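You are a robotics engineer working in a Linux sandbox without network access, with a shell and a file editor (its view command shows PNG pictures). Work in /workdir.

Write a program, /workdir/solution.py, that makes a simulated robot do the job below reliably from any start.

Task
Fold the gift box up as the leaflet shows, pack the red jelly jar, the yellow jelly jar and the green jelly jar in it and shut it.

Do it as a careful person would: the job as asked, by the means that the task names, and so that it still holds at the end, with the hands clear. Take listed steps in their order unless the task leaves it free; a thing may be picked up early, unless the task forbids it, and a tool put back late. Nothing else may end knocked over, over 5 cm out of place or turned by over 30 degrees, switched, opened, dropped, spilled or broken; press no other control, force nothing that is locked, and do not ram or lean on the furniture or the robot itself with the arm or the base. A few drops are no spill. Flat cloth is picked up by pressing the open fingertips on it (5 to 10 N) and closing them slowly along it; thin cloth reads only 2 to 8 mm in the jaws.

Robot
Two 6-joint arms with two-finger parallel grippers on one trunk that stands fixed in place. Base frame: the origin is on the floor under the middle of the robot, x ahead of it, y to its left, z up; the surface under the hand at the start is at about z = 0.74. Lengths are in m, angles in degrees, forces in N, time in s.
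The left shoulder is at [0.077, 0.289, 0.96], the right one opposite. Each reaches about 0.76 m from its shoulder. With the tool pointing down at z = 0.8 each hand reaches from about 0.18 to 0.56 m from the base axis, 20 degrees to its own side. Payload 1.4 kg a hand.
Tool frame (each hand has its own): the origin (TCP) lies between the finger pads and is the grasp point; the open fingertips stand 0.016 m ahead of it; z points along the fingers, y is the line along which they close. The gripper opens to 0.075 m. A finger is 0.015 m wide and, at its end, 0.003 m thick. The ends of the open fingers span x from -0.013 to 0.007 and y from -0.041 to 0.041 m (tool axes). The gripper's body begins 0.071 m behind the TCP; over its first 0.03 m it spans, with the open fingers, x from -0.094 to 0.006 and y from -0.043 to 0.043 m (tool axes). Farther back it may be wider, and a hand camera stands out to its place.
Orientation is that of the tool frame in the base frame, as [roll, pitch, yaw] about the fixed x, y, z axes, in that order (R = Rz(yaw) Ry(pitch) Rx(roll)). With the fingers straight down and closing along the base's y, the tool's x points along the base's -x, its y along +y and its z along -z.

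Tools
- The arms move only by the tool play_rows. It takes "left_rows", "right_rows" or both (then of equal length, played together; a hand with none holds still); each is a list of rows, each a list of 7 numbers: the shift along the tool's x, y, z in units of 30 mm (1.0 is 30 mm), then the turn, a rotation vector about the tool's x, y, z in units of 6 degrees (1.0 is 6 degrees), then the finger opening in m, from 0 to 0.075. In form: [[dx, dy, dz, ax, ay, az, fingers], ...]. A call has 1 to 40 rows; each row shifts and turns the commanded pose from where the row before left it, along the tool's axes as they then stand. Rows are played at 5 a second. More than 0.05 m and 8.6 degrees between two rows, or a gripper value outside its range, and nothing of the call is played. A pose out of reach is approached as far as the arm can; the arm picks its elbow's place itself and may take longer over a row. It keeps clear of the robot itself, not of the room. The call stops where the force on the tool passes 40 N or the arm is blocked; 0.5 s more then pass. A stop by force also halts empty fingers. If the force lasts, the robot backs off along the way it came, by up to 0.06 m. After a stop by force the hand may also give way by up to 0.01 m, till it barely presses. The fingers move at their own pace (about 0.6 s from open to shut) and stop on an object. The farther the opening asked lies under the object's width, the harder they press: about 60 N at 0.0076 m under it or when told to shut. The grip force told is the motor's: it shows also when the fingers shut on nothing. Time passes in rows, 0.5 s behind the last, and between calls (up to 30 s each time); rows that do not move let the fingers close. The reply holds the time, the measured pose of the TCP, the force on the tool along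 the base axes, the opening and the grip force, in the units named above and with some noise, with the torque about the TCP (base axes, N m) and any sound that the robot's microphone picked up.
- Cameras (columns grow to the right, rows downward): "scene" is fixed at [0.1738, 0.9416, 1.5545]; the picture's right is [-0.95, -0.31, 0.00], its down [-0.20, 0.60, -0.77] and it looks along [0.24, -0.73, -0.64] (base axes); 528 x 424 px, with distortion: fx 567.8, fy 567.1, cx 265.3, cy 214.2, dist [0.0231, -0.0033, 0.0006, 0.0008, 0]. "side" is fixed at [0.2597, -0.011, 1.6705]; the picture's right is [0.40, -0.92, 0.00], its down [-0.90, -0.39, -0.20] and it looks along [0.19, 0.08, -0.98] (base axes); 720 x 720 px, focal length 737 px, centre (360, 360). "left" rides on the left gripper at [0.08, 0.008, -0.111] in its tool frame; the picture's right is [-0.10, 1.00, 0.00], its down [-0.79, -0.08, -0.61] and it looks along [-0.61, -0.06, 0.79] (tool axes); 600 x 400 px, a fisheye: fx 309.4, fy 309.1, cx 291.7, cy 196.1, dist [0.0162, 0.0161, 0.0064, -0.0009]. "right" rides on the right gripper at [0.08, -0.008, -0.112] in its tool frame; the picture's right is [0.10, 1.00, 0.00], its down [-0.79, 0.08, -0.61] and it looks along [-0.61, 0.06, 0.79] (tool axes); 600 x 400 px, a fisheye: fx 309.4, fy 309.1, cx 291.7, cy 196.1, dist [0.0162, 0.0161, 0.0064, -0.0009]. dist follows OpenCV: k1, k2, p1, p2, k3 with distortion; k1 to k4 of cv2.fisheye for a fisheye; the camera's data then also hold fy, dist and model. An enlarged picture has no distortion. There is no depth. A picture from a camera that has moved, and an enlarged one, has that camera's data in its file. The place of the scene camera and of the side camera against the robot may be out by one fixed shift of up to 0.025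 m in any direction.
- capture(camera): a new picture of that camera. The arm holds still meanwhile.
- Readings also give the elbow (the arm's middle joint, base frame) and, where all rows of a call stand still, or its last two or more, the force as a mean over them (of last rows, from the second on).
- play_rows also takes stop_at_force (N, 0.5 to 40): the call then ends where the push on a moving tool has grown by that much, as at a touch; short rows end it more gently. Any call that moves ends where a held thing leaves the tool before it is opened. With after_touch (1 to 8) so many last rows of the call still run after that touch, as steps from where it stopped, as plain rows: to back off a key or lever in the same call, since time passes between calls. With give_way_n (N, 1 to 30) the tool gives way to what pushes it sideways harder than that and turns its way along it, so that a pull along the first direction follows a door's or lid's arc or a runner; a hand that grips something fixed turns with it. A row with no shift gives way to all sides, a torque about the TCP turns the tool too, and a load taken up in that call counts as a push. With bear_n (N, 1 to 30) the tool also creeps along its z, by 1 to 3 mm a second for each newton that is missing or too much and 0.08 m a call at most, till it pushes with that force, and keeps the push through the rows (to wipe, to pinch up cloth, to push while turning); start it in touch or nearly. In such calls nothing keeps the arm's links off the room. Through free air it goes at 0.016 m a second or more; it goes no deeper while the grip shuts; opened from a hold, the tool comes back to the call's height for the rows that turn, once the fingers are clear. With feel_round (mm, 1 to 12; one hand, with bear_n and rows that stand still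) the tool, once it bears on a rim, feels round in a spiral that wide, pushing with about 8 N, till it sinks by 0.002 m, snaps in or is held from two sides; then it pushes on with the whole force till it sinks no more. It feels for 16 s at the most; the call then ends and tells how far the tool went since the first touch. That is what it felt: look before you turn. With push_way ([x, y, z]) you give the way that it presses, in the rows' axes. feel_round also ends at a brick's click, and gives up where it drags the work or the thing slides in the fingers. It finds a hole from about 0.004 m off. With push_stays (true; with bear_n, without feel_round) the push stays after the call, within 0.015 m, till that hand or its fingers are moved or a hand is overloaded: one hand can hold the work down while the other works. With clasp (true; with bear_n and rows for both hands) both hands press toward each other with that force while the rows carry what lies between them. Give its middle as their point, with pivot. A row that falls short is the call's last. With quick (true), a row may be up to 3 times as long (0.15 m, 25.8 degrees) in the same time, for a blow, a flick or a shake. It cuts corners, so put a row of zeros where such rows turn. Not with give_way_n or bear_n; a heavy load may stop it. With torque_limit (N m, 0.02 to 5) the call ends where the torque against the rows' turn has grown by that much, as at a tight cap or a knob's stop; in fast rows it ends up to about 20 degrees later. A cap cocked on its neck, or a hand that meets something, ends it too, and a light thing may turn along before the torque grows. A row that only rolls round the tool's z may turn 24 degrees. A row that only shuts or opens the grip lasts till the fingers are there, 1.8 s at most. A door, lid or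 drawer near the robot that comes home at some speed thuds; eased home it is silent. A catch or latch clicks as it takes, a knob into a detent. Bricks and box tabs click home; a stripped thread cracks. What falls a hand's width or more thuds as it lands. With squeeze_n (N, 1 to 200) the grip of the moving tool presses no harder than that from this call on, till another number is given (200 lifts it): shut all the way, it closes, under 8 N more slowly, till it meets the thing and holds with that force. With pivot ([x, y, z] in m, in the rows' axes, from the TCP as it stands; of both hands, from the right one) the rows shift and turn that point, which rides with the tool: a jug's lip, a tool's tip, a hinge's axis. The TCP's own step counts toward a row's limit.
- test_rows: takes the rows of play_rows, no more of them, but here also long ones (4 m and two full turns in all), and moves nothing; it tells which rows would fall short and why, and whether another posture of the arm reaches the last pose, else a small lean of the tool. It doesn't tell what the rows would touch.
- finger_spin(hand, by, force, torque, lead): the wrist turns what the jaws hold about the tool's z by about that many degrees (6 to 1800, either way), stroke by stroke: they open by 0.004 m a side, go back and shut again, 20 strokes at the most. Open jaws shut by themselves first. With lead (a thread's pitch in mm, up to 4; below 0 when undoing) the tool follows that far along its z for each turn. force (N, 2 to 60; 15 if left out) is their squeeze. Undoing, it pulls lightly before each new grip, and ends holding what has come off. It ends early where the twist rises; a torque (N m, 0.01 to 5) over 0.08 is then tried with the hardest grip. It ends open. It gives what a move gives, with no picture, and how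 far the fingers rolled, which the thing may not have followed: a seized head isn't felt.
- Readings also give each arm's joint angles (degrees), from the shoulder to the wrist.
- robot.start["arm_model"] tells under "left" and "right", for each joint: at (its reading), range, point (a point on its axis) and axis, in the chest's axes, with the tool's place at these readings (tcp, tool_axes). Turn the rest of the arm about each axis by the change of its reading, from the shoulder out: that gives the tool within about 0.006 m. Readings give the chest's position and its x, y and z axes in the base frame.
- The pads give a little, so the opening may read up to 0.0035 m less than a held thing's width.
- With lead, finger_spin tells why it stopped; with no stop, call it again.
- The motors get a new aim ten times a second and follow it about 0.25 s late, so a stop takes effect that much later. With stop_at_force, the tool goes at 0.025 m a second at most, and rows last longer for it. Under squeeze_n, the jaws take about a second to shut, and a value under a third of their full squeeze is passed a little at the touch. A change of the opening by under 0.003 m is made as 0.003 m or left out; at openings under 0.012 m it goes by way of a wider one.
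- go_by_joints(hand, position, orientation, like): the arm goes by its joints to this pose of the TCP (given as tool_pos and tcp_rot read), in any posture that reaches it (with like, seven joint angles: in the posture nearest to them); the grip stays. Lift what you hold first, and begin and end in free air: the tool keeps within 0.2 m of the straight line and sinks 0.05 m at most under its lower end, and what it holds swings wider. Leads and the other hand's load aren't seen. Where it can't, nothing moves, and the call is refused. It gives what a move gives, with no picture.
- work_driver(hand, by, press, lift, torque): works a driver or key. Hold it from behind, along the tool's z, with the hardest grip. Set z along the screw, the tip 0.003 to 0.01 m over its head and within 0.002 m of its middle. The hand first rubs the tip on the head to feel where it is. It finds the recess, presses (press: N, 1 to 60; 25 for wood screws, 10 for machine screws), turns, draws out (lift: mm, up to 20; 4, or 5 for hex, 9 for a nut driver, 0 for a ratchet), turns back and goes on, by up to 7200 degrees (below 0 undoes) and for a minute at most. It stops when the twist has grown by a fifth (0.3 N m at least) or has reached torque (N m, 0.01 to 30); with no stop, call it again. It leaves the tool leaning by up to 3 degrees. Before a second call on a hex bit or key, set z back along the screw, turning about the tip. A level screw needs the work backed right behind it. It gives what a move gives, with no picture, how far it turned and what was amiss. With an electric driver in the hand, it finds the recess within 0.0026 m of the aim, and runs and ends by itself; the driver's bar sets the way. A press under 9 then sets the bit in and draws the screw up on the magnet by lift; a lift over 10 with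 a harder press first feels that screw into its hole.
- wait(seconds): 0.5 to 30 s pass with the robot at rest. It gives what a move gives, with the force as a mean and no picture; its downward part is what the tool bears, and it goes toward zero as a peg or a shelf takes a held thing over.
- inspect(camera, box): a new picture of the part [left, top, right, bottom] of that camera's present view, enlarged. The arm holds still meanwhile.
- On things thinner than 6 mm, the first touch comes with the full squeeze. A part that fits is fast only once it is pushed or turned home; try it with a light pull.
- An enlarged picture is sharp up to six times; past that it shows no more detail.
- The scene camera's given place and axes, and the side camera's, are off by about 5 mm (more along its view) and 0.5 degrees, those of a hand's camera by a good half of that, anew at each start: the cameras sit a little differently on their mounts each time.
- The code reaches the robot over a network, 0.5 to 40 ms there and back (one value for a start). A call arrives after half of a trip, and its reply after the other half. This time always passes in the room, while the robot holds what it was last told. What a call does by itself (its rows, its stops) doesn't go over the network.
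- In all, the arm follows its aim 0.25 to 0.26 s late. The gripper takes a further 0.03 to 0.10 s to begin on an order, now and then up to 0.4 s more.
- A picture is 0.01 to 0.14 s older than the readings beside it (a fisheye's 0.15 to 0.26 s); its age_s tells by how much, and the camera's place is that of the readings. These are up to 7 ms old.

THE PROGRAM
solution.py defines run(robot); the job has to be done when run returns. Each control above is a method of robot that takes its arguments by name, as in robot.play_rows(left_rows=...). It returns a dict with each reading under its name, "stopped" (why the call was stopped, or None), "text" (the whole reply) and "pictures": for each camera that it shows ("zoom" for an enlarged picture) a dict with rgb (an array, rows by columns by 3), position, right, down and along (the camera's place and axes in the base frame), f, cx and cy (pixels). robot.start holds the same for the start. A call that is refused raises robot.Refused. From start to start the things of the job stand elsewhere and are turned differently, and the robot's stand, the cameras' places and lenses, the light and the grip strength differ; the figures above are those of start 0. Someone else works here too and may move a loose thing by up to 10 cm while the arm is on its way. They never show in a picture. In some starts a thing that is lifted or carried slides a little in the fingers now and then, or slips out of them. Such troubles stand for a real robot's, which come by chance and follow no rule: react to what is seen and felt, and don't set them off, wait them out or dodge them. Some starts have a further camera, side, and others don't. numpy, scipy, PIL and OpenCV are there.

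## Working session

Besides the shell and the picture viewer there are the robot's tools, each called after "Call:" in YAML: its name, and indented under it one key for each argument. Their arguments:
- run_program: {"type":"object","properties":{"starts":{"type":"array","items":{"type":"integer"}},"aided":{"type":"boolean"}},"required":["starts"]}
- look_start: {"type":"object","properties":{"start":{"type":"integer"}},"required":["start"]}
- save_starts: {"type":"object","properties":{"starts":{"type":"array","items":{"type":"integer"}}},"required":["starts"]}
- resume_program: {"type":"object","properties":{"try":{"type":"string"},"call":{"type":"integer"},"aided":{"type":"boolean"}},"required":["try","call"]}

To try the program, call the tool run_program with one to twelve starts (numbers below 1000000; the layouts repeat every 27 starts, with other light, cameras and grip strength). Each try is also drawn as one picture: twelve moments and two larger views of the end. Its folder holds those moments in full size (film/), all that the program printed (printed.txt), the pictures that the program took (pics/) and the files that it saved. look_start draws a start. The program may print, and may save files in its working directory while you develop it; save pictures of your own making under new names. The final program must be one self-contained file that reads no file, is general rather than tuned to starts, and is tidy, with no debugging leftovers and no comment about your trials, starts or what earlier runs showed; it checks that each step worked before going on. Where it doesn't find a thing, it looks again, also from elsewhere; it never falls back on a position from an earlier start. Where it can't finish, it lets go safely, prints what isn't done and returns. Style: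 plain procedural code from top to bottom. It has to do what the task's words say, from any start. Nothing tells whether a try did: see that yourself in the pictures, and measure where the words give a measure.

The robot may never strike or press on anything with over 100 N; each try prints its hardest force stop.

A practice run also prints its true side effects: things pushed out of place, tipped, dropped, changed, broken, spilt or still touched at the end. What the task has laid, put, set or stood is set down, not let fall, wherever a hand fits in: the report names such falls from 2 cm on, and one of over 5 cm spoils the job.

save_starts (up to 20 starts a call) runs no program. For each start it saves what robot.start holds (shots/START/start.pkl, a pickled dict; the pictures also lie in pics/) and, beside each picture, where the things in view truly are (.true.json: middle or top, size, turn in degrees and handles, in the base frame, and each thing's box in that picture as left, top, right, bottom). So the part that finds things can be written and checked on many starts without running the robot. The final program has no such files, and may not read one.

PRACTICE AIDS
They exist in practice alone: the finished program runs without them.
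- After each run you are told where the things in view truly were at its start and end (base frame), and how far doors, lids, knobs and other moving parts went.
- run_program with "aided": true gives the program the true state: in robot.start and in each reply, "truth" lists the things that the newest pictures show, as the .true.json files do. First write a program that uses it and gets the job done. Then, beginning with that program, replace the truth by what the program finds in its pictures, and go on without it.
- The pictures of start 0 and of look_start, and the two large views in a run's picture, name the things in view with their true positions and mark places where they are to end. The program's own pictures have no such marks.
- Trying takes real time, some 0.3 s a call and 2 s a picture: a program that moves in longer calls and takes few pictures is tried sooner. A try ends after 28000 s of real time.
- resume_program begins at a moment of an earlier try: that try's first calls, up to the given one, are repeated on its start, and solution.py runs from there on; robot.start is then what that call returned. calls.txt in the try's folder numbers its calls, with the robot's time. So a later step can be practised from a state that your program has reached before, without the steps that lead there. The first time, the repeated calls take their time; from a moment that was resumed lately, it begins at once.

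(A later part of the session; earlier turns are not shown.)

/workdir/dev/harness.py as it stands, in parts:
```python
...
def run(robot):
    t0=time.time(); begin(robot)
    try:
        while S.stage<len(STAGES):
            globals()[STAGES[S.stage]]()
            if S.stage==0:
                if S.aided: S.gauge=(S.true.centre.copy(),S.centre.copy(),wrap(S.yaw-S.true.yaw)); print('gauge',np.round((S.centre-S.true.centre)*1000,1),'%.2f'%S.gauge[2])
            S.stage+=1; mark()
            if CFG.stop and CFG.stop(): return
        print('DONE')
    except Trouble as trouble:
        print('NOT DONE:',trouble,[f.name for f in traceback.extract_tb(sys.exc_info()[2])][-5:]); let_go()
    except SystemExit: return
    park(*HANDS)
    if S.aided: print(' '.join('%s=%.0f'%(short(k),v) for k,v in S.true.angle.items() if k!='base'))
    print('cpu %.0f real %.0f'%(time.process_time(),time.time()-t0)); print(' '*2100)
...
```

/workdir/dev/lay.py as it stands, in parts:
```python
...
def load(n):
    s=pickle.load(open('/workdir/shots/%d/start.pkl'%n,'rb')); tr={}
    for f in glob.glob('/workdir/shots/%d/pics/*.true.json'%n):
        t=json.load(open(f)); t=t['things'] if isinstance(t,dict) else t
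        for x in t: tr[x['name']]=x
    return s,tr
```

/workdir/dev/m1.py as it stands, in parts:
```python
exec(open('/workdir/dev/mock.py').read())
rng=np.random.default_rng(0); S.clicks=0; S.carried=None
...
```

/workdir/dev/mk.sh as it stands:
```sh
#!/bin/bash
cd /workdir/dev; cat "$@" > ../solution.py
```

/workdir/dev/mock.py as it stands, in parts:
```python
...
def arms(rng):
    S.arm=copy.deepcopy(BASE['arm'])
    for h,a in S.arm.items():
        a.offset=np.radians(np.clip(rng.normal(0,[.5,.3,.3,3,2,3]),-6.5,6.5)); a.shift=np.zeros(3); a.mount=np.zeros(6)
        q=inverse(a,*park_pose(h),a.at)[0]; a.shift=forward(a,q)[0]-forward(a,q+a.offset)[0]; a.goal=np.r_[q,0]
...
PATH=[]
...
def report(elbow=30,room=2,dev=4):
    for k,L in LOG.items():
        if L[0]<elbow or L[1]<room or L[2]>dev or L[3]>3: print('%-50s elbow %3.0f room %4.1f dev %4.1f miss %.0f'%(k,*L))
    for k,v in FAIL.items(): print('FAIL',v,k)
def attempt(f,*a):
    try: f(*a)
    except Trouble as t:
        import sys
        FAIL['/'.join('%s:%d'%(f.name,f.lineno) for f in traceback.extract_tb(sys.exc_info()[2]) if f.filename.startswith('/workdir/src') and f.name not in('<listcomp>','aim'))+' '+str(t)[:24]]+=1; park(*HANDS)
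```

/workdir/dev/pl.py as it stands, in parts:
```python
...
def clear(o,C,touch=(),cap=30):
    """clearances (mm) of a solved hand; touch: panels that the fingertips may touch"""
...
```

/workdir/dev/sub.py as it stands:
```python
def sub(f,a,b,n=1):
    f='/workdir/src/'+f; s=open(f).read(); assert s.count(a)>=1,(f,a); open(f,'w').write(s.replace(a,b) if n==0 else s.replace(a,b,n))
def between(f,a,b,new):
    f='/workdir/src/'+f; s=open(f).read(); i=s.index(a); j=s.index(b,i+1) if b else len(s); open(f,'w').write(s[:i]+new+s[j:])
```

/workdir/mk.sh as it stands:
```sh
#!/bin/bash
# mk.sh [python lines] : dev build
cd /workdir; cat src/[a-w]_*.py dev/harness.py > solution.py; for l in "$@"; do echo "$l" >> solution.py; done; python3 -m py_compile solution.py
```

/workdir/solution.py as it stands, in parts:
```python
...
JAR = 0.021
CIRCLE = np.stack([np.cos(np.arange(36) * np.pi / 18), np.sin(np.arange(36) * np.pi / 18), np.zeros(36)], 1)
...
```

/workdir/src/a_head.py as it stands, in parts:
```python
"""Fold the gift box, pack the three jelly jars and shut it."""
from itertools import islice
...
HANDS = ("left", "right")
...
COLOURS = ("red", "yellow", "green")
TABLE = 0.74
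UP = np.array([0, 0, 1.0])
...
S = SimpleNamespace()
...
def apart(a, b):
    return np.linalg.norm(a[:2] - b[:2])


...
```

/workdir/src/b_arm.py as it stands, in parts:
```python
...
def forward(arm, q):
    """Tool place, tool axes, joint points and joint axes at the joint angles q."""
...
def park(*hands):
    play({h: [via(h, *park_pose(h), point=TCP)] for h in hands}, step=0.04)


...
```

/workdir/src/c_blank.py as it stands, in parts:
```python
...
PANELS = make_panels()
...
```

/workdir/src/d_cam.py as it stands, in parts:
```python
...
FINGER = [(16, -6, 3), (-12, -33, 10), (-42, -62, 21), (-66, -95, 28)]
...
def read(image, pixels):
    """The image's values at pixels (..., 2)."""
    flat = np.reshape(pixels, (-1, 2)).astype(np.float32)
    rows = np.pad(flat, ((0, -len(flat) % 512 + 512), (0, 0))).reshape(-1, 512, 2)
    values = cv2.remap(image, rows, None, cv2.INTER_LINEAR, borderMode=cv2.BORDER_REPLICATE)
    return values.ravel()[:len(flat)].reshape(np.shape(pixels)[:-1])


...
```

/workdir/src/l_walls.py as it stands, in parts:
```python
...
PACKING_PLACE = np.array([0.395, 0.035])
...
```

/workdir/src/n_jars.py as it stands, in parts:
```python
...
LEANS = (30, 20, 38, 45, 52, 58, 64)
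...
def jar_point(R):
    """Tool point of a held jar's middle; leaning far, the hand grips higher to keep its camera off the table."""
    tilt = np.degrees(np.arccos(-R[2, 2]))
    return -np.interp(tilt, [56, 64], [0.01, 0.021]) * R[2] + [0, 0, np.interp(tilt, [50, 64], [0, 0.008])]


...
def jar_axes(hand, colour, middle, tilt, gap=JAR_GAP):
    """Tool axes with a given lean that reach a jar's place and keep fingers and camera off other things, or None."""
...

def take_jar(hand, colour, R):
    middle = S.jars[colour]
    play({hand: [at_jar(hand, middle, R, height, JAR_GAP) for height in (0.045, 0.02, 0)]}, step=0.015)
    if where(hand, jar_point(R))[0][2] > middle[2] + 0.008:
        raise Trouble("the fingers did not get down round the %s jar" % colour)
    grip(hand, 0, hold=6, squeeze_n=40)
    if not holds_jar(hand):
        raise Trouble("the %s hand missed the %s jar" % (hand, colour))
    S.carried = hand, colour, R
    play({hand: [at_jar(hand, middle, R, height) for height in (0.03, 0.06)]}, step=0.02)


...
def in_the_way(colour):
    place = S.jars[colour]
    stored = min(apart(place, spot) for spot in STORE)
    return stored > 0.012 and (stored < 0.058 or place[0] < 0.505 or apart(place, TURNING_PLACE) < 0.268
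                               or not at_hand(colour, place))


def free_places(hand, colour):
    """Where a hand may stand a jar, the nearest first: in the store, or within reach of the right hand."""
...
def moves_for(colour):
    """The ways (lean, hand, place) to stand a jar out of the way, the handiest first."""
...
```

```bash
cd /workdir; cat > dev/m2.py <<'E'
exec(open('/workdir/dev/mock.py').read())
import sys
rng=np.random.default_rng(int(sys.argv[1])); S.clicks=0
TRUE={}
def wrist_view(h): return h
def spot_jar(views,c,around,half): return TRUE[c].copy() if np.abs(TRUE[c]-around)[:2].max()<half else None
def holds_jar(h): return True
def body(gap):
    P=[]
    for s in(1,-1):
        for (z0,b0,w0),(z1,b1,w1) in zip(FINGER,FINGER[1:]):
            for t in(0,.33,.66,1):
                z,b,w=z0+(z1-z0)*t,b0+(b1-b0)*t,w0+(w1-w0)*t
                P+=[(x,s*(gap*500+y),z) for x,y in((7,0),(7,w),(b/2,0),(b/2,w*.7),(b,0),(b,w*.3))]
    P+=[(x,y,z) for x in(75,98) for y in(-15,15) for z in(-106,-130)]+[(x,y,-70) for x in(-97,-45,7) for y in(-46,0,46)]
    return np.array(P)/1000
_p=play; NOTE=[]
def play(paths,**o):
    n=len(PATH); _p(paths,**o)
    for h,a,b,w in PATH[n:]:
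        arm=S.arm[h]
        for t in np.linspace(0,1,12):
            q=a+(b-a)*t; p,R=forward(arm,q[:6]+arm.offset)[:2]; p=p+arm.shift; B=p+body(0.04 if S.carried else q[6])@R.T
            if S.carried and S.carried[0]==h: B=np.vstack([B,p+R@jar_point(R)+JAR*(CIRCLE[::4]-UP)])
            if B[:,2].min()<TABLE-0.002: NOTE.append(('table',w,round((B[:,2].min()-TABLE)*1000)))
            if B[:,0].min()<0.165: NOTE.append(('trunk',w,round(B[:,0].min()*1000)))
            for c,j in TRUE.items():
                if S.carried and S.carried[1]==c or CUR[0]==c and ('take_jar' in w or 'set_jar' in w): continue
                d=np.maximum(np.linalg.norm((B-j)[:,:2],axis=1)-JAR,B[:,2]-j[2]-0.021).min()
                if d<0.003: NOTE.append((c,w,round(d*1000)))
CUR=[None]
_t,_s=take_jar,set_jar_down
def take_jar(h,c,R): CUR[0]=c; MOVES.append('%s%s%.0f'%(c[0],h[0],np.degrees(np.arccos(-R[2,2])))); _t(h,c,R)
def set_jar_down(h,c,m,R): TRUE[c]=m.copy(); _s(h,c,m,R)
_d=drag
def drag(tracks): MOVES.append('D%d'%len(tracks)); _d(tracks)
def take_stock(): park(*HANDS); S.carried=None
for n in (map(int,sys.argv[2:]) if sys.argv[2:] else range(27)):
    arms(rng); s,tr=load(n); b=tr['gift box']; S.centre=np.array(b['centre'][:2]); S.yaw=b['yaw']; S.angle=dict.fromkeys(PANELS,0.0); S.jars={}; S.carried=None
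    TRUE.update({c:np.r_[tr[c+' jelly jar']['centre'][:2],STANDING] for c in COLOURS}); MOVES=[]; NOTE.clear()
    attempt(lay_out); S.centre=PACKING_PLACE; S.yaw=-90; S.angle.update(front=90,back=90,lid=-20); left=[c for c in COLOURS if in_the_way(c)]
    attempt(pack)
    worst={}
    for k,w,d in NOTE: worst[k,w[-32:]]=min(d,worst.get((k,w[-32:]),999))
    print(n,' '.join(MOVES),left or '',worst or '')
report()
E
time python3 dev/m2.py 0
```

```text
0 gr30 rr30 yr30 D1 D2 rr30 yr30 gr30  {('trunk', 'ay_out:71/find_jar:74/look_at:65'): 163, ('table', 'rrange:63/shift_blank:56/drag:31'): -9, ('table', 'rrange:63/shift_blank:56/drag:38'): -9, ('table', 'rrange:63/shift_blank:56/drag:40'): -18, ('table', 'arrange:63/turn_blank:77/drag:31'): -11, ('table', 'arrange:63/turn_blank:77/drag:38'): -11, ('table', 'arrange:63/turn_blank:77/drag:40'): -21, ('table', 'arrange:63/turn_blank:77/drag:42'): -5}
1 yr30 rr30 gr30 D1 D2 D2 D2 rr30 yr30 gr30  {('table', 'rrange:63/shift_blank:56/drag:31'): -7, ('table', 'rrange:63/shift_blank:56/drag:38'): -7, ('table', 'rrange:63/shift_blank:56/drag:40'): -15, ('table', 'arrange:63/turn_blank:77/drag:31'): -13, ('table', 'arrange:63/turn_blank:77/drag:38'): -13, ('table', 'arrange:63/turn_blank:77/drag:40'): -24, ('table', 'arrange:63/turn_blank:77/drag:42'): -6}
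2 gr38 rr30 D1 D2 D2 rr30 yr30 gr30  {('table', 'rrange:63/shift_blank:56/drag:31'): -11, ('table', 'rrange:63/shift_blank:56/drag:38'): -11, ('table', 'rrange:63/shift_blank:56/drag:40'): -20, ('table', 'rrange:63/shift_blank:56/drag:42'): -5, ('table', 'arrange:63/turn_blank:77/drag:31'): -12, ('table', 'arrange:63/turn_blank:77/drag:38'): -12, ('table', 'arrange:63/turn_blank:77/drag:40'): -23, ('table', 'arrange:63/turn_blank:77/drag:42'): -6}
3 rr64 gr30 yr38 D1 D2 rr30 yr30 gr30  {('table', 'rrange:63/shift_blank:56/drag:31'): -11, ('table', 'rrange:63/shift_blank:56/drag:38'): -11, ('table', 'rrange:63/shift_blank:56/drag:40'): -21, ('table', 'rrange:63/shift_blank:56/drag:42'): -4, ('table', 'arrange:63/turn_blank:77/drag:31'): -13, ('table', 'arrange:63/turn_blank:77/drag:38'): -13, ('table', 'arrange:63/turn_blank:77/drag:40'): -24, ('table', 'arrange:63/turn_blank:77/drag:42'): -6}
4 yr30 gl58 gl30 gl30 gl30 gl30 gl30 gl30 gl30 gl30 gl30 gl30 gl30 gl30 gl30 gl30 rr30 yr30 gr30 ['red', 'green'] {('trunk', '5/pack_jar:153/hover_over_jar:52'): 156, ('trunk', 'ack:105/pack_jar:158/take_jar:65'): 156}
5 gr30 yr30 rr30 D1 D2 D2 D2 D1 rr30 yr30 gr30  {('trunk', 'ay_out:71/find_jar:74/look_at:65'): 160, ('table', 'rrange:63/shift_blank:56/drag:31'): -9, ('table', 'rrange:63/shift_blank:56/drag:38'): -8, ('table', 'rrange:63/shift_blank:56/drag:40'): -16, ('table', 'rrange:63/shift_blank:56/drag:42'): -2, ('table', 'arrange:63/turn_blank:77/drag:31'): -10, ('table', 'arrange:63/turn_blank:77/drag:38'): -10, ('table', 'arrange:63/turn_blank:77/drag:40'): -19, ('table', 'arrange:63/turn_blank:77/drag:42'): -3}
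6 gr30 rr30 yr30 D1 D2 D2 D1 rr30 yr30 gr30  {('trunk', 'lay_out:73/park:273'): 163, ('table', 'rrange:63/shift_blank:56/drag:31'): -8, ('table', 'rrange:63/shift_blank:56/drag:38'): -9, ('table', 'rrange:63/shift_blank:56/drag:40'): -17, ('table', 'rrange:63/shift_blank:56/drag:42'): -3, ('table', 'arrange:63/turn_blank:77/drag:31'): -8, ('table', 'arrange:63/turn_blank:77/drag:38'): -8, ('table', 'arrange:63/turn_blank:77/drag:40'): -17}
7 gr30 rr30 yr30 D1 rr30 yr30 gr30  {('table', 'rrange:63/shift_blank:56/drag:31'): -9, ('table', 'rrange:63/shift_blank:56/drag:38'): -7, ('table', 'rrange:63/shift_blank:56/drag:40'): -15}
8 yr30 gr30 D1 D2 D2 D2 D2 rr30 yr30 gr30  {('trunk', 'ay_out:71/find_jar:74/look_at:65'): 162, ('trunk', 'lay_out:73/park:273'): 162, ('table', 'rrange:63/shift_blank:56/drag:31'): -7, ('table', 'rrange:63/shift_blank:56/drag:38'): -6, ('table', 'rrange:63/shift_blank:56/drag:40'): -13, ('table', 'arrange:63/turn_blank:77/drag:31'): -9, ('table', 'arrange:63/turn_blank:77/drag:38'): -9, ('table', 'arrange:63/turn_blank:77/drag:40'): -18, ('table', 'arrange:63/turn_blank:77/drag:42'): -2}
9 yr30 gr30 rr30 D1 D2 D2 D2 D2 rr30 yr30 gr30  {('trunk', '/store_jar:126/hover_over_jar:52'): 164, ('trunk', 'ars:58/store_jar:128/take_jar:65'): 164, ('table', 'rrange:63/shift_blank:56/drag:31'): -10, ('table', 'rrange:63/shift_blank:56/drag:38'): -10, ('table', 'rrange:63/shift_blank:56/drag:40'): -18, ('table', 'rrange:63/shift_blank:56/drag:42'): -4, ('table', 'arrange:63/turn_blank:77/drag:31'): -10, ('table', 'arrange:63/turn_blank:77/drag:38'): -10, ('table', 'arrange:63/turn_blank:77/drag:40'): -19, ('table', 'arrange:63/turn_blank:77/drag:42'): -2}
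10 yr30 gr38 rl30 rl30 rl30 rl30 rl30 rl30 rl30 rl30 rl30 rl30 rl30 rl30 rl30 rl30 rr30 yr30 gr30 ['red'] {('trunk', 'ay_out:71/find_jar:74/look_at:65'): 163, ('trunk', '/store_jar:126/hover_over_jar:52'): 163}
11 rl30 rl30 rl30 rl30 rl30 rl30 rl30 rl30 rl30 rl30 rl30 rl30 rl30 rl30 rl30 rl30 rr30 yr30 gr30 ['red', 'yellow', 'green'] 
12 yr30 rl38 rl30 rl30 rl30 rl30 rl30 rl30 rl30 rl30 rl30 rl30 rl30 rl30 rl30 rl30 rr30 yr30 gr30 ['red'] 
13 gr30 rr30 yr30 D1 D2 rr30 yr30 gr30  {('trunk', 'lay_out:73/park:273'): 159, ('table', 'rrange:63/shift_blank:56/drag:31'): -7, ('table', 'rrange:63/shift_blank:56/drag:38'): -7, ('table', 'rrange:63/shift_blank:56/drag:40'): -15, ('table', 'arrange:63/turn_blank:77/drag:31'): -8, ('table', 'arrange:63/turn_blank:77/drag:38'): -6, ('table', 'arrange:63/turn_blank:77/drag:40'): -15}
14 rr30 yr30 gr30 D1 D2 D2 D2 D2 D2 rr30 yr30 gr30  {('table', 'rrange:63/shift_blank:56/drag:31'): -11, ('table', 'rrange:63/shift_blank:56/drag:38'): -11, ('table', 'rrange:63/shift_blank:56/drag:40'): -20, ('table', 'rrange:63/shift_blank:56/drag:42'): -5, ('table', 'arrange:63/turn_blank:77/drag:31'): -13, ('table', 'arrange:63/turn_blank:77/drag:38'): -13, ('table', 'arrange:63/turn_blank:77/drag:40'): -24, ('table', 'arrange:63/turn_blank:77/drag:42'): -6}
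15 yr30 rr30 gr30 D2 D2 D2 D1 rr30 yr30 gr30  {('table', 'arrange:63/turn_blank:77/drag:31'): -12, ('table', 'arrange:63/turn_blank:77/drag:38'): -12, ('table', 'arrange:63/turn_blank:77/drag:40'): -24, ('table', 'arrange:63/turn_blank:77/drag:42'): -6, ('table', 'rrange:63/shift_blank:56/drag:31'): -12, ('table', 'rrange:63/shift_blank:56/drag:38'): -11, ('table', 'rrange:63/shift_blank:56/drag:40'): -21, ('table', 'rrange:63/shift_blank:56/drag:42'): -6}
16 gr30 rr30 yr30 D1 D2 rr30 yr30 gr30  {('trunk', 'ay_out:71/find_jar:74/look_at:65'): 165, ('table', 'rrange:63/shift_blank:56/drag:31'): -8, ('table', 'rrange:63/shift_blank:56/drag:38'): -8, ('table', 'rrange:63/shift_blank:56/drag:40'): -17, ('table', 'arrange:63/turn_blank:77/drag:31'): -10, ('table', 'arrange:63/turn_blank:77/drag:38'): -10, ('table', 'arrange:63/turn_blank:77/drag:40'): -19, ('table', 'arrange:63/turn_blank:77/drag:42'): -4}
17 gr58 rr30 D1 D2 rr30 yr30 gr30  {('trunk', 'lay_out:73/park:273'): 162, ('table', 'rrange:63/shift_blank:56/drag:31'): -12, ('table', 'rrange:63/shift_blank:56/drag:38'): -12, ('table', 'rrange:63/shift_blank:56/drag:40'): -22, ('table', 'rrange:63/shift_blank:56/drag:42'): -5, ('table', 'arrange:63/turn_blank:77/drag:31'): -9, ('table', 'arrange:63/turn_blank:77/drag:38'): -9, ('table', 'arrange:63/turn_blank:77/drag:40'): -18}
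18 yr30 gr30 rr30 D1 D2 D2 D2 rr30 yr30 gr30  {('table', 'rrange:63/shift_blank:56/drag:31'): -6, ('table', 'rrange:63/shift_blank:56/drag:38'): -5, ('table', 'rrange:63/shift_blank:56/drag:40'): -11, ('table', 'arrange:63/turn_blank:77/drag:31'): -10, ('table', 'arrange:63/turn_blank:77/drag:38'): -10, ('table', 'arrange:63/turn_blank:77/drag:40'): -19, ('table', 'arrange:63/turn_blank:77/drag:42'): -2}
19 rr30 D1 D2 D2 D1 rr30 yr30 gr30  {('trunk', 'ay_out:71/find_jar:74/look_at:65'): 159, ('trunk', 'lay_out:73/park:273'): 163, ('table', 'rrange:63/shift_blank:56/drag:31'): -10, ('table', 'rrange:63/shift_blank:56/drag:38'): -8, ('table', 'rrange:63/shift_blank:56/drag:40'): -16, ('table', 'arrange:63/turn_blank:77/drag:31'): -8, ('table', 'arrange:63/turn_blank:77/drag:38'): -6, ('table', 'arrange:63/turn_blank:77/drag:40'): -17, ('table', 'rrange:63/shift_blank:56/drag:42'): -3}
20 rr30 yr30 gr30 D1 D2 D2 D2 D2 rr30 yr30 gr30  {('table', 'rrange:63/shift_blank:56/drag:31'): -7, ('table', 'rrange:63/shift_blank:56/drag:38'): -7, ('table', 'rrange:63/shift_blank:56/drag:40'): -13, ('table', 'arrange:63/turn_blank:77/drag:31'): -9, ('table', 'arrange:63/turn_blank:77/drag:38'): -9, ('table', 'arrange:63/turn_blank:77/drag:40'): -18, ('table', 'arrange:63/turn_blank:77/drag:42'): -2}
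21 gr30 rr30 yr30 D1 D2 D2 D1 rr30 yr30 gr30  {('table', 'rrange:63/shift_blank:56/drag:31'): -8, ('table', 'rrange:63/shift_blank:56/drag:38'): -8, ('table', 'rrange:63/shift_blank:56/drag:40'): -16, ('table', 'arrange:63/turn_blank:77/drag:31'): -8, ('table', 'arrange:63/turn_blank:77/drag:38'): -8, ('table', 'arrange:63/turn_blank:77/drag:40'): -18, ('table', 'rrange:63/shift_blank:56/drag:42'): -2}
22 gl45 gl38 gl38 gl38 gl38 gl38 gl38 gl38 gl38 gl38 gl38 gl38 gl38 gl38 gl38 gl38 rr30 yr30 gr30 ['red', 'yellow', 'green'] {('trunk', 'ay_out:71/find_jar:74/look_at:65'): 162}
23 gr30 yr30 rr30 D1 D2 D2 D2 D1 rr30 yr30 gr30  {('table', 'rrange:63/shift_blank:56/drag:31'): -8, ('table', 'rrange:63/shift_blank:56/drag:38'): -8, ('table', 'rrange:63/shift_blank:56/drag:40'): -15, ('table', 'arrange:63/turn_blank:77/drag:31'): -10, ('table', 'arrange:63/turn_blank:77/drag:38'): -10, ('table', 'arrange:63/turn_blank:77/drag:40'): -19, ('table', 'arrange:63/turn_blank:77/drag:42'): -2}
24 gr30 yr30 rr30 D1 D2 D2 D2 rr30 yr30 gr30  {('trunk', 'lay_out:73/park:273'): 163, ('table', 'rrange:63/shift_blank:56/drag:31'): -7, ('table', 'rrange:63/shift_blank:56/drag:38'): -6, ('table', 'rrange:63/shift_blank:56/drag:40'): -13, ('table', 'arrange:63/turn_blank:77/drag:31'): -8, ('table', 'arrange:63/turn_blank:77/drag:38'): -7, ('table', 'arrange:63/turn_blank:77/drag:40'): -17}
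25 yr30 rr30 D1 rr30 yr30 gr30  {('trunk', 'lay_out:73/park:273'): 160, ('table', 'rrange:63/shift_blank:56/drag:31'): -13, ('table', 'rrange:63/shift_blank:56/drag:38'): -11, ('table', 'rrange:63/shift_blank:56/drag:40'): -20, ('table', 'rrange:63/shift_blank:56/drag:42'): -5}
26 yr30 gr30 rr30 D1 D2 D2 rr30 yr30 gr30  {('trunk', '/store_jar:126/hover_over_jar:52'): 165, ('trunk', 'ars:58/store_jar:128/take_jar:65'): 165, ('table', 'rrange:63/shift_blank:56/drag:31'): -8, ('table', 'rrange:63/shift_blank:56/drag:38'): -8, ('table', 'rrange:63/shift_blank:56/drag:40'): -16, ('table', 'arrange:63/turn_blank:77/drag:31'): -12, ('table', 'arrange:63/turn_blank:77/drag:38'): -12, ('table', 'arrange:63/turn_blank:77/drag:40'): -22, ('table', 'arrange:63/turn_blank:77/drag:42'): -5}
lay_out:71/find_jar:74/look_at:65/aloft:233        elbow 999 room 999.0 dev  6.6 miss 0
lay_out:73/park:273                                elbow  96 room  2.0 dev  0.0 miss 0
lay_out:74/arrange:63/shift_blank:58/park:273      elbow  96 room  2.0 dev  0.0 miss 0
lay_out:74/arrange:63/turn_blank:77/drag:42        elbow  30 room  1.2 dev  3.2 miss 0
lay_out:74/arrange:63/turn_blank:80/park:273       elbow  96 room  2.0 dev  0.0 miss 0
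pack:106/park:273                                  elbow  96 room  2.0 dev  0.0 miss 0
FAIL 5 lay_out:72/clear_jars:58/until:54 the jars could not be mo
real	1m28.853s
user	1m28.164s
sys	0m0.291s
```

```bash
cd /workdir; cat > /tmp/e.py <<'E'
exec(open('/workdir/dev/sub.py').read())
between('n_jars.py','def moves_for(','def next_move','''def moves_for(colour):
    """The ways (lean, hand, place) to stand a jar out of the way; the left hand takes only what the right cannot."""
    hand = "right" if apart(S.jars[colour], S.arm["right"].point[0]) < 0.69 or S.jars[colour][1] < 0.05 else "left"
    for tilt in LEANS:
        if jar_axes(hand, colour, S.jars[colour], tilt) is not None:
            yield from ((tilt, hand, place) for place in free_places(hand, colour)
                        if jar_axes(hand, colour, place, tilt, 0.05) is not None)


''')
E
python3 /tmp/e.py; sed -i "s/            if B\[:,2\].min()<TABLE-0.002:/            if B[:,2].min()<TABLE-0.002 and 'drag' not in w:/; s/B\[:,0\].min()<0.165/B[:,0].min()<0.157/" dev/m2.py; (python3 dev/m2.py 1 3 4 10 11 12 17 22 2 9 5 26 | cut -c1-220 &  python3 dev/m2.py 2 3 3 3 3 17 17 17 4 12 22| cut -c1-220; wait) | grep -v park
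```

```text
3 rr64 gr30 yr38 D1 D2 rr30 yr30 gr30  
4 yr30 D1 gr30 rr30 D2 rr30 yr30 gr30  {('trunk', '/store_jar:126/hover_over_jar:52'): 156, ('trunk', 'ars:58/store_jar:128/take_jar:65'): 156}
10 yr30 rr30 D1 D2 D2 D2 D2 rr30 yr30 gr30  
11 yr30 gr30 rr30 D1 D2 D2 D2 D2 rr30 yr30 gr30  
12 yr30 D1 rr30 D2 D2 rr30 yr30 gr30  
17 rr30 gl38 gr30 D1 D2 rr30 yr30 gr30  
22 rr30 D1 gr38 yr30 D2 D2 D2 D2 rr30 yr30 gr30  
2 gr38 rr30 D1 D2 D2 rr30 yr30 gr30  
9 yr30 gr30 rr30 D1 D2 D2 D2 D2 rr30 yr30 gr30  
5 gr30 yr30 rr30 D1 D2 D2 D2 D1 rr30 yr30 gr30  
26 yr30 gr30 rr30 D1 D2 D2 rr30 yr30 gr30  
lay_out:71/find_jar:74/look_at:65/aloft:233        elbow 999 room 999.0 dev  5.8 miss 0
lay_out:74/arrange:63/turn_blank:77/drag:42        elbow  30 room  3.3 dev  4.2 miss 0
3 rr64 gr30 yr38 D1 D2 rr30 yr30 gr30  
3 rr64 gr30 yr38 D1 D2 rr30 yr30 gr30  
3 rr58 gr30 yr38 D1 D2 rr30 yr30 gr30  
3 rr58 gr30 yr38 D1 D2 rr30 yr30 gr30  
17 rr30 gl38 gr30 D1 D2 rr30 yr30 gr30  
17 gl38 rr30 gr30 D1 D2 rr30 yr30 gr30  
17 rr30 gl38 gr30 D1 D2 rr30 yr30 gr30  
4 yr30 D1 gr30 rr30 D2 rr30 yr30 gr30  {('trunk', '/store_jar:126/hover_over_jar:52'): 156, ('trunk', 'ars:58/store_jar:128/take_jar:65'): 156}
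12 yr30 D1 rr30 D2 D2 rr30 yr30 gr30  
22 rr30 D1 gr30 yr30 D2 D2 D2 D2 rr30 yr30 gr30  
lay_out:71/find_jar:74/look_at:65/aloft:233        elbow 999 room 999.0 dev  6.5 miss 0
lay_out:74/arrange:63/shift_blank:56/drag:42       elbow  34 room  1.1 dev  2.9 miss 0
```

```bash
cd /workdir; sed -i 's/\[-5:\]); let_go()/[-5:])/; s/^    park(\*HANDS)$/    come_clear()/' dev/harness.py; tail -12 dev/harness.py | head -9; ./mk.sh
```

```text
            if S.stage==0:
                if S.aided: S.gauge=(S.true.centre.copy(),S.centre.copy(),wrap(S.yaw-S.true.yaw)); print('gauge',np.round((S.centre-S.true.centre)*1000,1),'%.2f'%S.gauge[2])
            S.stage+=1; mark()
            if CFG.stop and CFG.stop(): return
        print('DONE')
    except Trouble as trouble:
        print('NOT DONE:',trouble,[f.name for f in traceback.extract_tb(sys.exc_info()[2])][-5:])
    except SystemExit: return
    come_clear()
```

Call:
run_program:
  starts: [0,3,12,13]
  aided: true

```text
start 0: the program ran to its end; ended at 1288 s after 653 calls; force stops 1, the hardest at 40 N; side effects: none; picture: runs/077_start0/film.png
truly, at the start (base frame, m): gift box middle [0.392, 0.05, 0.741], turned 23.0 degrees; red jelly jar middle [0.422, -0.114, 0.761], turned 20.0 degrees; gift box inside top [0.391, 0.054, 0.742], turned 23.0 degrees; yellow jelly jar middle [0.355, -0.191, 0.761], turned -20.0 degrees; green jelly jar middle [0.452, -0.191, 0.761], turned -27.0 degrees; gift box back wall middle [0.36, 0.124, 0.741], turned to 0.0 degrees (shut 90.0, open 0.0); gift box left back ear middle [0.26, 0.078, 0.741], turned to -0.0 degrees (shut 90.0, open 0.0); gift box left lid wing middle [0.233, 0.156, 0.741], turned to -0.0 degrees (shut 90.0, open 0.0);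 gift box lid middle [0.329, 0.196, 0.741], turned to -0.0 degrees (shut 90.0, open 0.0); gift box left outer wall middle [0.282, 0.003, 0.741], turned to 0.0 degrees (shut 90.0, open 0.0); gift box left wall top middle [0.253, -0.01, 0.741], turned to -0.0 degrees (shut 90.0, open 0.0); gift box left inner wall middle [0.225, -0.022, 0.741], turned to -0.0 degrees (shut 90.0, open 0.0); gift box left front ear middle [0.322, -0.066, 0.741], turned to -0.0 degrees (shut 90.0, open 0.0); gift box front wall middle [0.424, -0.023, 0.741], turned to -0.0 degrees (shut 90.0, open 0.0); gift box right back ear middle [0.463, 0.166, 0.741], turned to -0.0 degrees (shut 90.0, open 0.0); gift box tuck flap middle [0.299, 0.265, 0.741], turned to 0.0 degrees (shut 90.0, open 0.0)
truly, at the end (base frame, m): gift box middle [0.429, 0.032, 0.741], turned -75.0 degrees; red jelly jar middle [0.416, 0.078, 0.763], turned 67.0 degrees; gift box inside top [0.433, 0.033, 0.742], turned -75.0 degrees; yellow jelly jar middle [0.427, 0.032, 0.763], turned 64.0 degrees; green jelly jar middle [0.434, -0.012, 0.763], turned 62.0 degrees; gift box left wall top middle [0.406, 0.118, 0.799], turned to 91.9 degrees (shut 90.0, open 0.0); gift box left lid wing middle [0.404, 0.108, 0.81], turned to 98.8 degrees (shut 90.0, open 0.0); gift box left outer wall middle [0.406, 0.12, 0.77], turned to 89.6 degrees (shut 90.0, open 0.0); gift box left front ear middle [0.379, 0.11, 0.768], turned to 89.5 degrees (shut 90.0, open 0.0); gift box left inner wall middle [0.407, 0.115, 0.771], turned to 87.4 degrees (shut 90.0, open 0.0); gift box left back ear middle [0.433, 0.125, 0.768], turned to 89.5 degrees (shut 90.0, open 0.0); gift box tuck flap middle [0.374, 0.017, 0.846], turned to 53.0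 degrees (shut 90.0, open 0.0); cross bar middle [0.358, 0.739, 0.748], turned 0.0 degrees; gift box lid middle [0.437, 0.034, 0.827], turned to 54.9 degrees (shut 90.0, open 0.0); gift box right lid wing middle [0.446, -0.046, 0.81], turned to 98.2 degrees (shut 90.0, open 0.0); gift box right front ear middle [0.425, -0.061, 0.768], turned to 89.5 degrees (shut 90.0, open 0.0)
truly, parts that move: gift box back wall turns from 90 (shut) to 0 (open) degrees: 0 at the start, -0.2 to 145.5 on the way, 91.3 at the end; gift box left back ear turns from 90 (shut) to 0 (open) degrees: -0 at the start, -10 to 162.3 on the way, 89.5 at the end; gift box left lid wing turns from 90 (shut) to 0 (open) degrees: -0 at the start, -11.2 to 172 on the way, 98.8 at the end; gift box lid turns from 90 (shut) to 0 (open) degrees: -0 at the start, -44.2 to 87.7 on the way, 54.9 at the end; gift box left outer wall turns from 90 (shut) to 0 (open) degrees: 0 at the start, 0 to 89.8 on the way, 89.6 at the end; gift box left wall top turns from 90 (shut) to 0 (open) degrees: -0 at the start, -0 to 93.6 on the way, 91.9 at the end; gift box left inner wall turns from 90 (shut) to 0 (open) degrees: -0 at the start, -0 to 107.1 on the way, 87.4 at the end; gift box left front ear turns from 90 (shut) to 0 (open) degrees: -0 at the start, -11.9 to 168.3 on the way, 89.5 at the end
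22.  35.] -77.7 |  | err [-0.2 -1.6] -0.0 top-+3 inner-+3 sh 0.93 
      @640 t1250
#48 shut_lid  | c [428.  37.] -74.4 |  | err [ 0.1 -2.2] -0.2 bkE--5 top-+4 inner-+3 sh 0.92 
      @652 t1287
NOT DONE: the lid is not shut ['run', 'shut', 'until']
fr=90 bk=91 lid=55 tuck=53 frE+=90 bkE+=89 wing+=98 outer+=90 top+=94 inner+=85 frE-=90 bkE-=90 wing-=99 outer-=90 top-=92 inner-=87
cpu 35 real 845

start 3: the program ran to its end; ended at 195 s after 116 calls; force stops 0; side effects: none; picture: runs/077_start3/film.png
truly, at the start (base frame, m): gift box middle [0.362, 0.104, 0.741], turned -14.0 degrees; red jelly jar middle [0.741, -0.065, 0.761], turned 86.0 degrees; gift box inside top [0.363, 0.108, 0.742], turned -14.0 degrees; yellow jelly jar middle [0.594, 0.031, 0.761], turned 106.0 degrees; green jelly jar middle [0.42, -0.099, 0.761], turned -164.0 degrees; gift box front wall middle [0.342, 0.027, 0.741], turned to -0.0 degrees (shut 90.0, open 0.0); gift box right front ear middle [0.449, 0.001, 0.741], turned to -0.0 degrees (shut 90.0, open 0.0); gift box left front ear middle [0.235, 0.056, 0.741], turned to -0.0 degrees (shut 90.0, open 0.0); gift box left outer wall middle [0.245, 0.134, 0.741], turned to 0.0 degrees (shut 90.0, open 0.0); gift box left back ear middle [0.274, 0.208, 0.741], turned to -0.0 degrees (shut 90.0, open 0.0); gift box left wall top middle [0.215, 0.142, 0.741], turned to -0.0 degrees (shut 90.0, open 0.0); gift box back wall middle [0.381, 0.182, 0.741], turned to 0.0 degrees (shut 90.0, open 0.0); gift box left inner wall middle [0.185, 0.149, 0.741], turned to -0.0 degrees (shut 90.0, open 0.0); gift box left lid wing middle [0.3, 0.285, 0.741], turned to -0.0 degrees (shut 90.0, open 0.0); gift box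 lid middle [0.401, 0.258, 0.741], turned to -0.0 degrees (shut 90.0, open 0.0); gift box right outer wall middle [0.478, 0.075, 0.741], turned to 0.0 degrees (shut 90.0, open 0.0)
truly, at the end (base frame, m): gift box middle [0.362, 0.104, 0.741], turned -14.0 degrees; red jelly jar middle [0.741, -0.065, 0.761], turned 86.0 degrees; gift box inside top [0.363, 0.108, 0.742], turned -14.0 degrees; yellow jelly jar middle [0.594, 0.031, 0.761], turned 106.0 degrees; green jelly jar middle [0.42, -0.099, 0.761], turned -164.0 degrees; gift box left lid wing middle [0.3, 0.285, 0.741], turned to -0.0 degrees (shut 90.0, open 0.0); gift box tuck flap middle [0.42, 0.332, 0.741], turned to 0.0 degrees (shut 90.0, open 0.0); gift box lid middle [0.401, 0.258, 0.741], turned to -0.0 degrees (shut 90.0, open 0.0); gift box left back ear middle [0.274, 0.208, 0.741], turned to -0.0 degrees (shut 90.0, open 0.0); gift box back wall middle [0.381, 0.182, 0.741], turned to 0.0 degrees (shut 90.0, open 0.0); gift box left wall top middle [0.215, 0.142, 0.741], turned to -0.0 degrees (shut 90.0, open 0.0); gift box left inner wall middle [0.185, 0.149, 0.741], turned to -0.0 degrees (shut 90.0, open 0.0); gift box left outer wall middle [0.245, 0.134, 0.741], turned to 0.0 degrees (shut 90.0, open 0.0); gift box right lid wing middle [0.502, 0.234, 0.741], turned to -0.0 degrees (shut 90.0, open 0.0); gift box right back ear middle [0.488, 0.153, 0.741], turned to -0.0 degrees (shut 90.0, open 0.0); gift box left front ear middle [0.235, 0.056, 0.741], turned to -0.0 degrees (shut 90.0, open 0.0)
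truly, parts that move: gift box front wall turns from 90 (shut) to 0 (open) degrees: -0 at the start, -0 to -0 on the way, -0 at the end; gift box right front ear turns from 90 (shut) to 0 (open) degrees: -0 at the start, -0 to -0 on the way, -0 at the end; gift box left front ear turns from 90 (shut) to 0 (open) degrees: -0 at the start, -0 to -0 on the way, -0 at the end; gift box left outer wall turns from 90 (shut) to 0 (open) degrees: 0 at the start, 0 to 0 on the way, 0 at the end; gift box left back ear turns from 90 (shut) to 0 (open) degrees: -0 at the start, -0 to -0 on the way, -0 at the end; gift box left wall top turns from 90 (shut) to 0 (open) degrees: -0 at the start, -0 to -0 on the way, -0 at the end; gift box back wall turns from 90 (shut) to 0 (open) degrees: 0 at the start, 0 to 0 on the way, 0 at the end; gift box left inner wall turns from 90 (shut) to 0 (open) degrees: -0 at the start, -0 to -0 on the way, -0 at the end
een [ 0.712 -0.081  0.761] true [ 0.734 -0.073  0.761] err [-22.2  -7.7] 0
#24 jar red 0.04 seen [ 0.724 -0.076  0.761] true [ 0.734 -0.073  0.761] err [-10.4  -2.8] 0
NOT DONE: the jars could not be moved aside ['run', 'lay_out', 'clear_jars', 'until']
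fr=-0 bk=0 lid=-0 tuck=0 frE+=-0 bkE+=-0 wing+=-0 outer+=0 top+=-0 inner+=-0 frE-=-0 bkE-=-0 wing-=-0 outer-=0 top-=-0 inner-=-0
cpu 38 real 139

start 12: the program ran to its end; ended at 800 s after 443 calls; force stops 1, the hardest at 40 N; side effects: none; picture: runs/077_start12/film.png
truly, at the start (base frame, m): gift box middle [0.41, -0.075, 0.741], turned -60.0 degrees; red jelly jar middle [0.407, -0.231, 0.763], turned -141.0 degrees; gift box inside top [0.414, -0.073, 0.742], turned -60.0 degrees; yellow jelly jar middle [0.61, -0.201, 0.761], turned 48.0 degrees; green jelly jar middle [0.526, -0.318, 0.761], turned -142.0 degrees; gift box left front ear middle [0.287, -0.018, 0.741], turned to -0.0 degrees (shut 90.0, open 0.0); gift box left outer wall middle [0.35, 0.029, 0.741], turned to -0.0 degrees (shut 90.0, open 0.0); gift box left wall top middle [0.335, 0.056, 0.741], turned to -0.0 degrees (shut 90.0, open 0.0); gift box left inner wall middle [0.32, 0.083, 0.741], turned to -0.0 degrees (shut 90.0, open 0.0); gift box front wall middle [0.341, -0.115, 0.741], turned to -0.0 degrees (shut 90.0, open 0.0); gift box left back ear middle [0.423, 0.06, 0.741], turned to -0.0 degrees (shut 90.0, open 0.0); gift box back wall middle [0.48, -0.035, 0.741], turned to 0.0 degrees (shut 90.0, open 0.0); gift box right front ear middle [0.398, -0.21, 0.741], turned to -0.0 degrees (shut 90.0, open 0.0); gift box left lid wing middle [0.497, 0.095, 0.741], turned to 0.0 degrees (shut 90.0, open 0.0); gift box right outer wall middle [0.47, -0.179, 0.741], turned to 0.0 degrees (shut 90.0, open 0.0); gift box lid middle [0.548, 0.004, 0.741], turned to 0.0 degrees (shut 90.0, open 0.0)
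truly, at the end (base frame, m): gift box middle [0.442, 0.032, 0.741], turned -91.0 degrees; red jelly jar middle [0.51, -0.187, 0.761], turned -154.0 degrees; gift box inside top [0.446, 0.032, 0.742], turned -91.0 degrees; yellow jelly jar middle [0.576, -0.185, 0.761], turned 51.0 degrees; green jelly jar middle [0.597, -0.287, 0.761], turned -142.0 degrees; gift box left inner wall middle [0.444, 0.214, 0.742], turned to -0.0 degrees (shut 90.0, open 0.0); gift box left front ear middle [0.388, 0.143, 0.768], turned to -10.0 degrees (shut 90.0, open 0.0); cross bar middle [0.408, 0.639, 0.748], turned 0.0 degrees; gift box left wall top middle [0.444, 0.183, 0.741], turned to 0.0 degrees (shut 90.0, open 0.0); gift box right inner wall middle [0.44, -0.15, 0.741], turned to -0.0 degrees (shut 90.0, open 0.0); gift box left lid wing middle [0.525, 0.135, 0.846], turned to 0.2 degrees (shut 90.0, open 0.0); gift box left outer wall middle [0.444, 0.152, 0.741], turned to 0.4 degrees (shut 90.0, open 0.0); gift box right wall top middle [0.441, -0.119, 0.741], turned to -0.0 degrees (shut 90.0, open 0.0); gift box left back ear middle [0.504, 0.142, 0.767], turned to -4.0 degrees (shut 90.0, open 0.0); gift box right front ear middle [0.41, -0.064, 0.769], turned to 69.9 degrees (shut 90.0, open 0.0); gift box right outer wall middle [0.441, -0.088, 0.741], turned to 0.3 degrees (shut 90.0, open 0.0)
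truly, parts that move: gift box left front ear turns from 90 (shut) to 0 (open) degrees: -0 at the start, -23.7 to 0.3 on the way, -10 at the end; gift box left outer wall turns from 90 (shut) to 0 (open) degrees: -0 at the start, -0 to 1.1 on the way, 0.4 at the end; gift box left wall top turns from 90 (shut) to 0 (open) degrees: -0 at the start, -0 to -0 on the way, 0 at the end; gift box left inner wall turns from 90 (shut) to 0 (open) degrees: -0 at the start, -0 to -0 on the way, -0 at the end; gift box front wall turns from 90 (shut) to 0 (open) degrees: -0 at the start, -0 to 147.7 on the way, 88.4 at the end; gift box left back ear turns from 90 (shut) to 0 (open) degrees: -0 at the start, -16.6 to 0.3 on the way, -4 at the end; gift box back wall turns from 90 (shut) to 0 (open) degrees: 0 at the start, -0.5 to 148.2 on the way, 73.7 at the end; gift box right front ear turns from 90 (shut) to 0 (open) degrees: -0 at the start, -23.7 to 167.5 on the way, 69.9 at the end
 [437.  32.] -90.2 | bkE+=-6 | err [ 0.1 -0.3] -0.3  sh 0.99 
      @424 t762
#31 fold_ears frE+=70 | c [445.  32.] -90.2 | bkE+=-5 | err [ 0.2 -0.4] -0.2  sh 0.99 
      @442 t799
NOT DONE: the right ears are not folded in ['run', 'close_sides', 'until']
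fr=88 bk=74 lid=0 tuck=19 frE+=70 bkE+=-4 wing+=0 outer+=0 top+=-0 inner+=0 frE-=-10 bkE-=-4 wing-=0 outer-=0 top-=0 inner-=-0
cpu 28 real 526

start 13: the program ran to its end; ended at 415 s after 240 calls; force stops 0; side effects: none; picture: runs/077_start13/film.png
truly, at the start (base frame, m): gift box middle [0.431, 0.096, 0.741], turned -43.0 degrees; red jelly jar middle [0.361, -0.238, 0.761], turned -151.0 degrees; gift box inside top [0.434, 0.099, 0.742], turned -43.0 degrees; yellow jelly jar middle [0.326, -0.147, 0.761], turned -49.0 degrees; green jelly jar middle [0.455, -0.248, 0.761], turned 158.0 degrees; gift box left front ear middle [0.297, 0.114, 0.741], turned to -0.0 degrees (shut 90.0, open 0.0); gift box front wall middle [0.377, 0.038, 0.741], turned to -0.0 degrees (shut 90.0, open 0.0); gift box left outer wall middle [0.343, 0.178, 0.741], turned to 0.0 degrees (shut 90.0, open 0.0); gift box left wall top middle [0.32, 0.199, 0.741], turned to -0.0 degrees (shut 90.0, open 0.0); gift box left inner wall middle [0.298, 0.22, 0.741], turned to -0.0 degrees (shut 90.0, open 0.0); gift box left back ear middle [0.404, 0.229, 0.741], turned to -0.0 degrees (shut 90.0, open 0.0); gift box right front ear middle [0.458, -0.037, 0.741], turned to -0.0 degrees (shut 90.0, open 0.0); gift box back wall middle [0.486, 0.154, 0.741], turned to 0.0 degrees (shut 90.0, open 0.0); gift box right outer wall middle [0.519, 0.014, 0.741], turned to 0.0 degrees (shut 90.0, open 0.0); gift box left lid wing middle [0.464, 0.284, 0.741], turned to -0.0 degrees (shut 90.0, open 0.0); gift box right wall top middle [0.542, -0.007, 0.741], turned to -0.0 degrees (shut 90.0, open 0.0)
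truly, at the end (base frame, m): gift box middle [0.435, 0.068, 0.741], turned -4.0 degrees; red jelly jar middle [0.593, -0.186, 0.761], turned -150.0 degrees; gift box inside top [0.435, 0.072, 0.742], turned -4.0 degrees; yellow jelly jar middle [0.602, -0.121, 0.761], turned -77.0 degrees; green jelly jar middle [0.529, -0.184, 0.761], turned 165.0 degrees; gift box left lid wing middle [0.342, 0.234, 0.741], turned to 0.8 degrees (shut 90.0, open 0.0); gift box tuck flap middle [0.45, 0.302, 0.744], turned to 7.7 degrees (shut 90.0, open 0.0); gift box lid middle [0.445, 0.226, 0.741], turned to -0.0 degrees (shut 90.0, open 0.0); gift box left back ear middle [0.33, 0.153, 0.741], turned to 0.4 degrees (shut 90.0, open 0.0); cross bar middle [0.408, 0.639, 0.748], turned 0.0 degrees; gift box back wall middle [0.44, 0.148, 0.741], turned to -0.1 degrees (shut 90.0, open 0.0); gift box right lid wing middle [0.549, 0.221, 0.741], turned to 0.5 degrees (shut 90.0, open 0.0); gift box left inner wall middle [0.254, 0.08, 0.741], turned to -0.0 degrees (shut 90.0, open 0.0); gift box left wall top middle [0.284, 0.078, 0.741], turned to 0.0 degrees (shut 90.0, open 0.0); gift box left outer wall middle [0.315, 0.076, 0.741], turned to 0.0 degrees (shut 90.0, open 0.0); gift box right back ear middle [0.551, 0.139, 0.741], turned to 0.3 degrees (shut 90.0, open 0.0)
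truly, parts that move: gift box left front ear turns from 90 (shut) to 0 (open) degrees: -0 at the start, -0 to 0.1 on the way, 0.1 at the end; gift box front wall turns from 90 (shut) to 0 (open) degrees: -0 at the start, -0 to 0.1 on the way, 0.1 at the end; gift box left outer wall turns from 90 (shut) to 0 (open) degrees: 0 at the start, 0 to 0.1 on the way, 0 at the end; gift box left wall top turns from 90 (shut) to 0 (open) degrees: -0 at the start, -0 to -0 on the way, 0 at the end; gift box left inner wall turns from 90 (shut) to 0 (open) degrees: -0 at the start, -0 to -0 on the way, -0 at the end; gift box left back ear turns from 90 (shut) to 0 (open) degrees: -0 at the start, -0 to 0.4 on the way, 0.4 at the end; gift box right front ear turns from 90 (shut) to 0 (open) degrees: -0 at the start, -0 to 0.2 on the way, 0.2 at the end; gift box back wall turns from 90 (shut) to 0 (open) degrees: 0 at the start, -0.1 to 0 on the way, -0.1 at the end
58
#20 crimp tuck=8 | c [420.  65.] -3.7 |  | err [ 0.9 -0.3] 0.1  sh 0.97 
      @226 t386
#21 crimp  | c [421.  70.] -3.7 |  | err [ 0.9 -0.6] -0.1  sh 0.98 
      @239 t415
NOT DONE: the lid could not be lifted off the table ['run', 'raise_walls', 'until']
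fr=0 bk=-0 lid=-0 tuck=8 frE+=0 bkE+=-0 wing+=0 outer+=0 top+=-0 inner+=-0 frE-=0 bkE-=0 wing-=1 outer-=0 top-=0 inner-=-0
cpu 13 real 246
```

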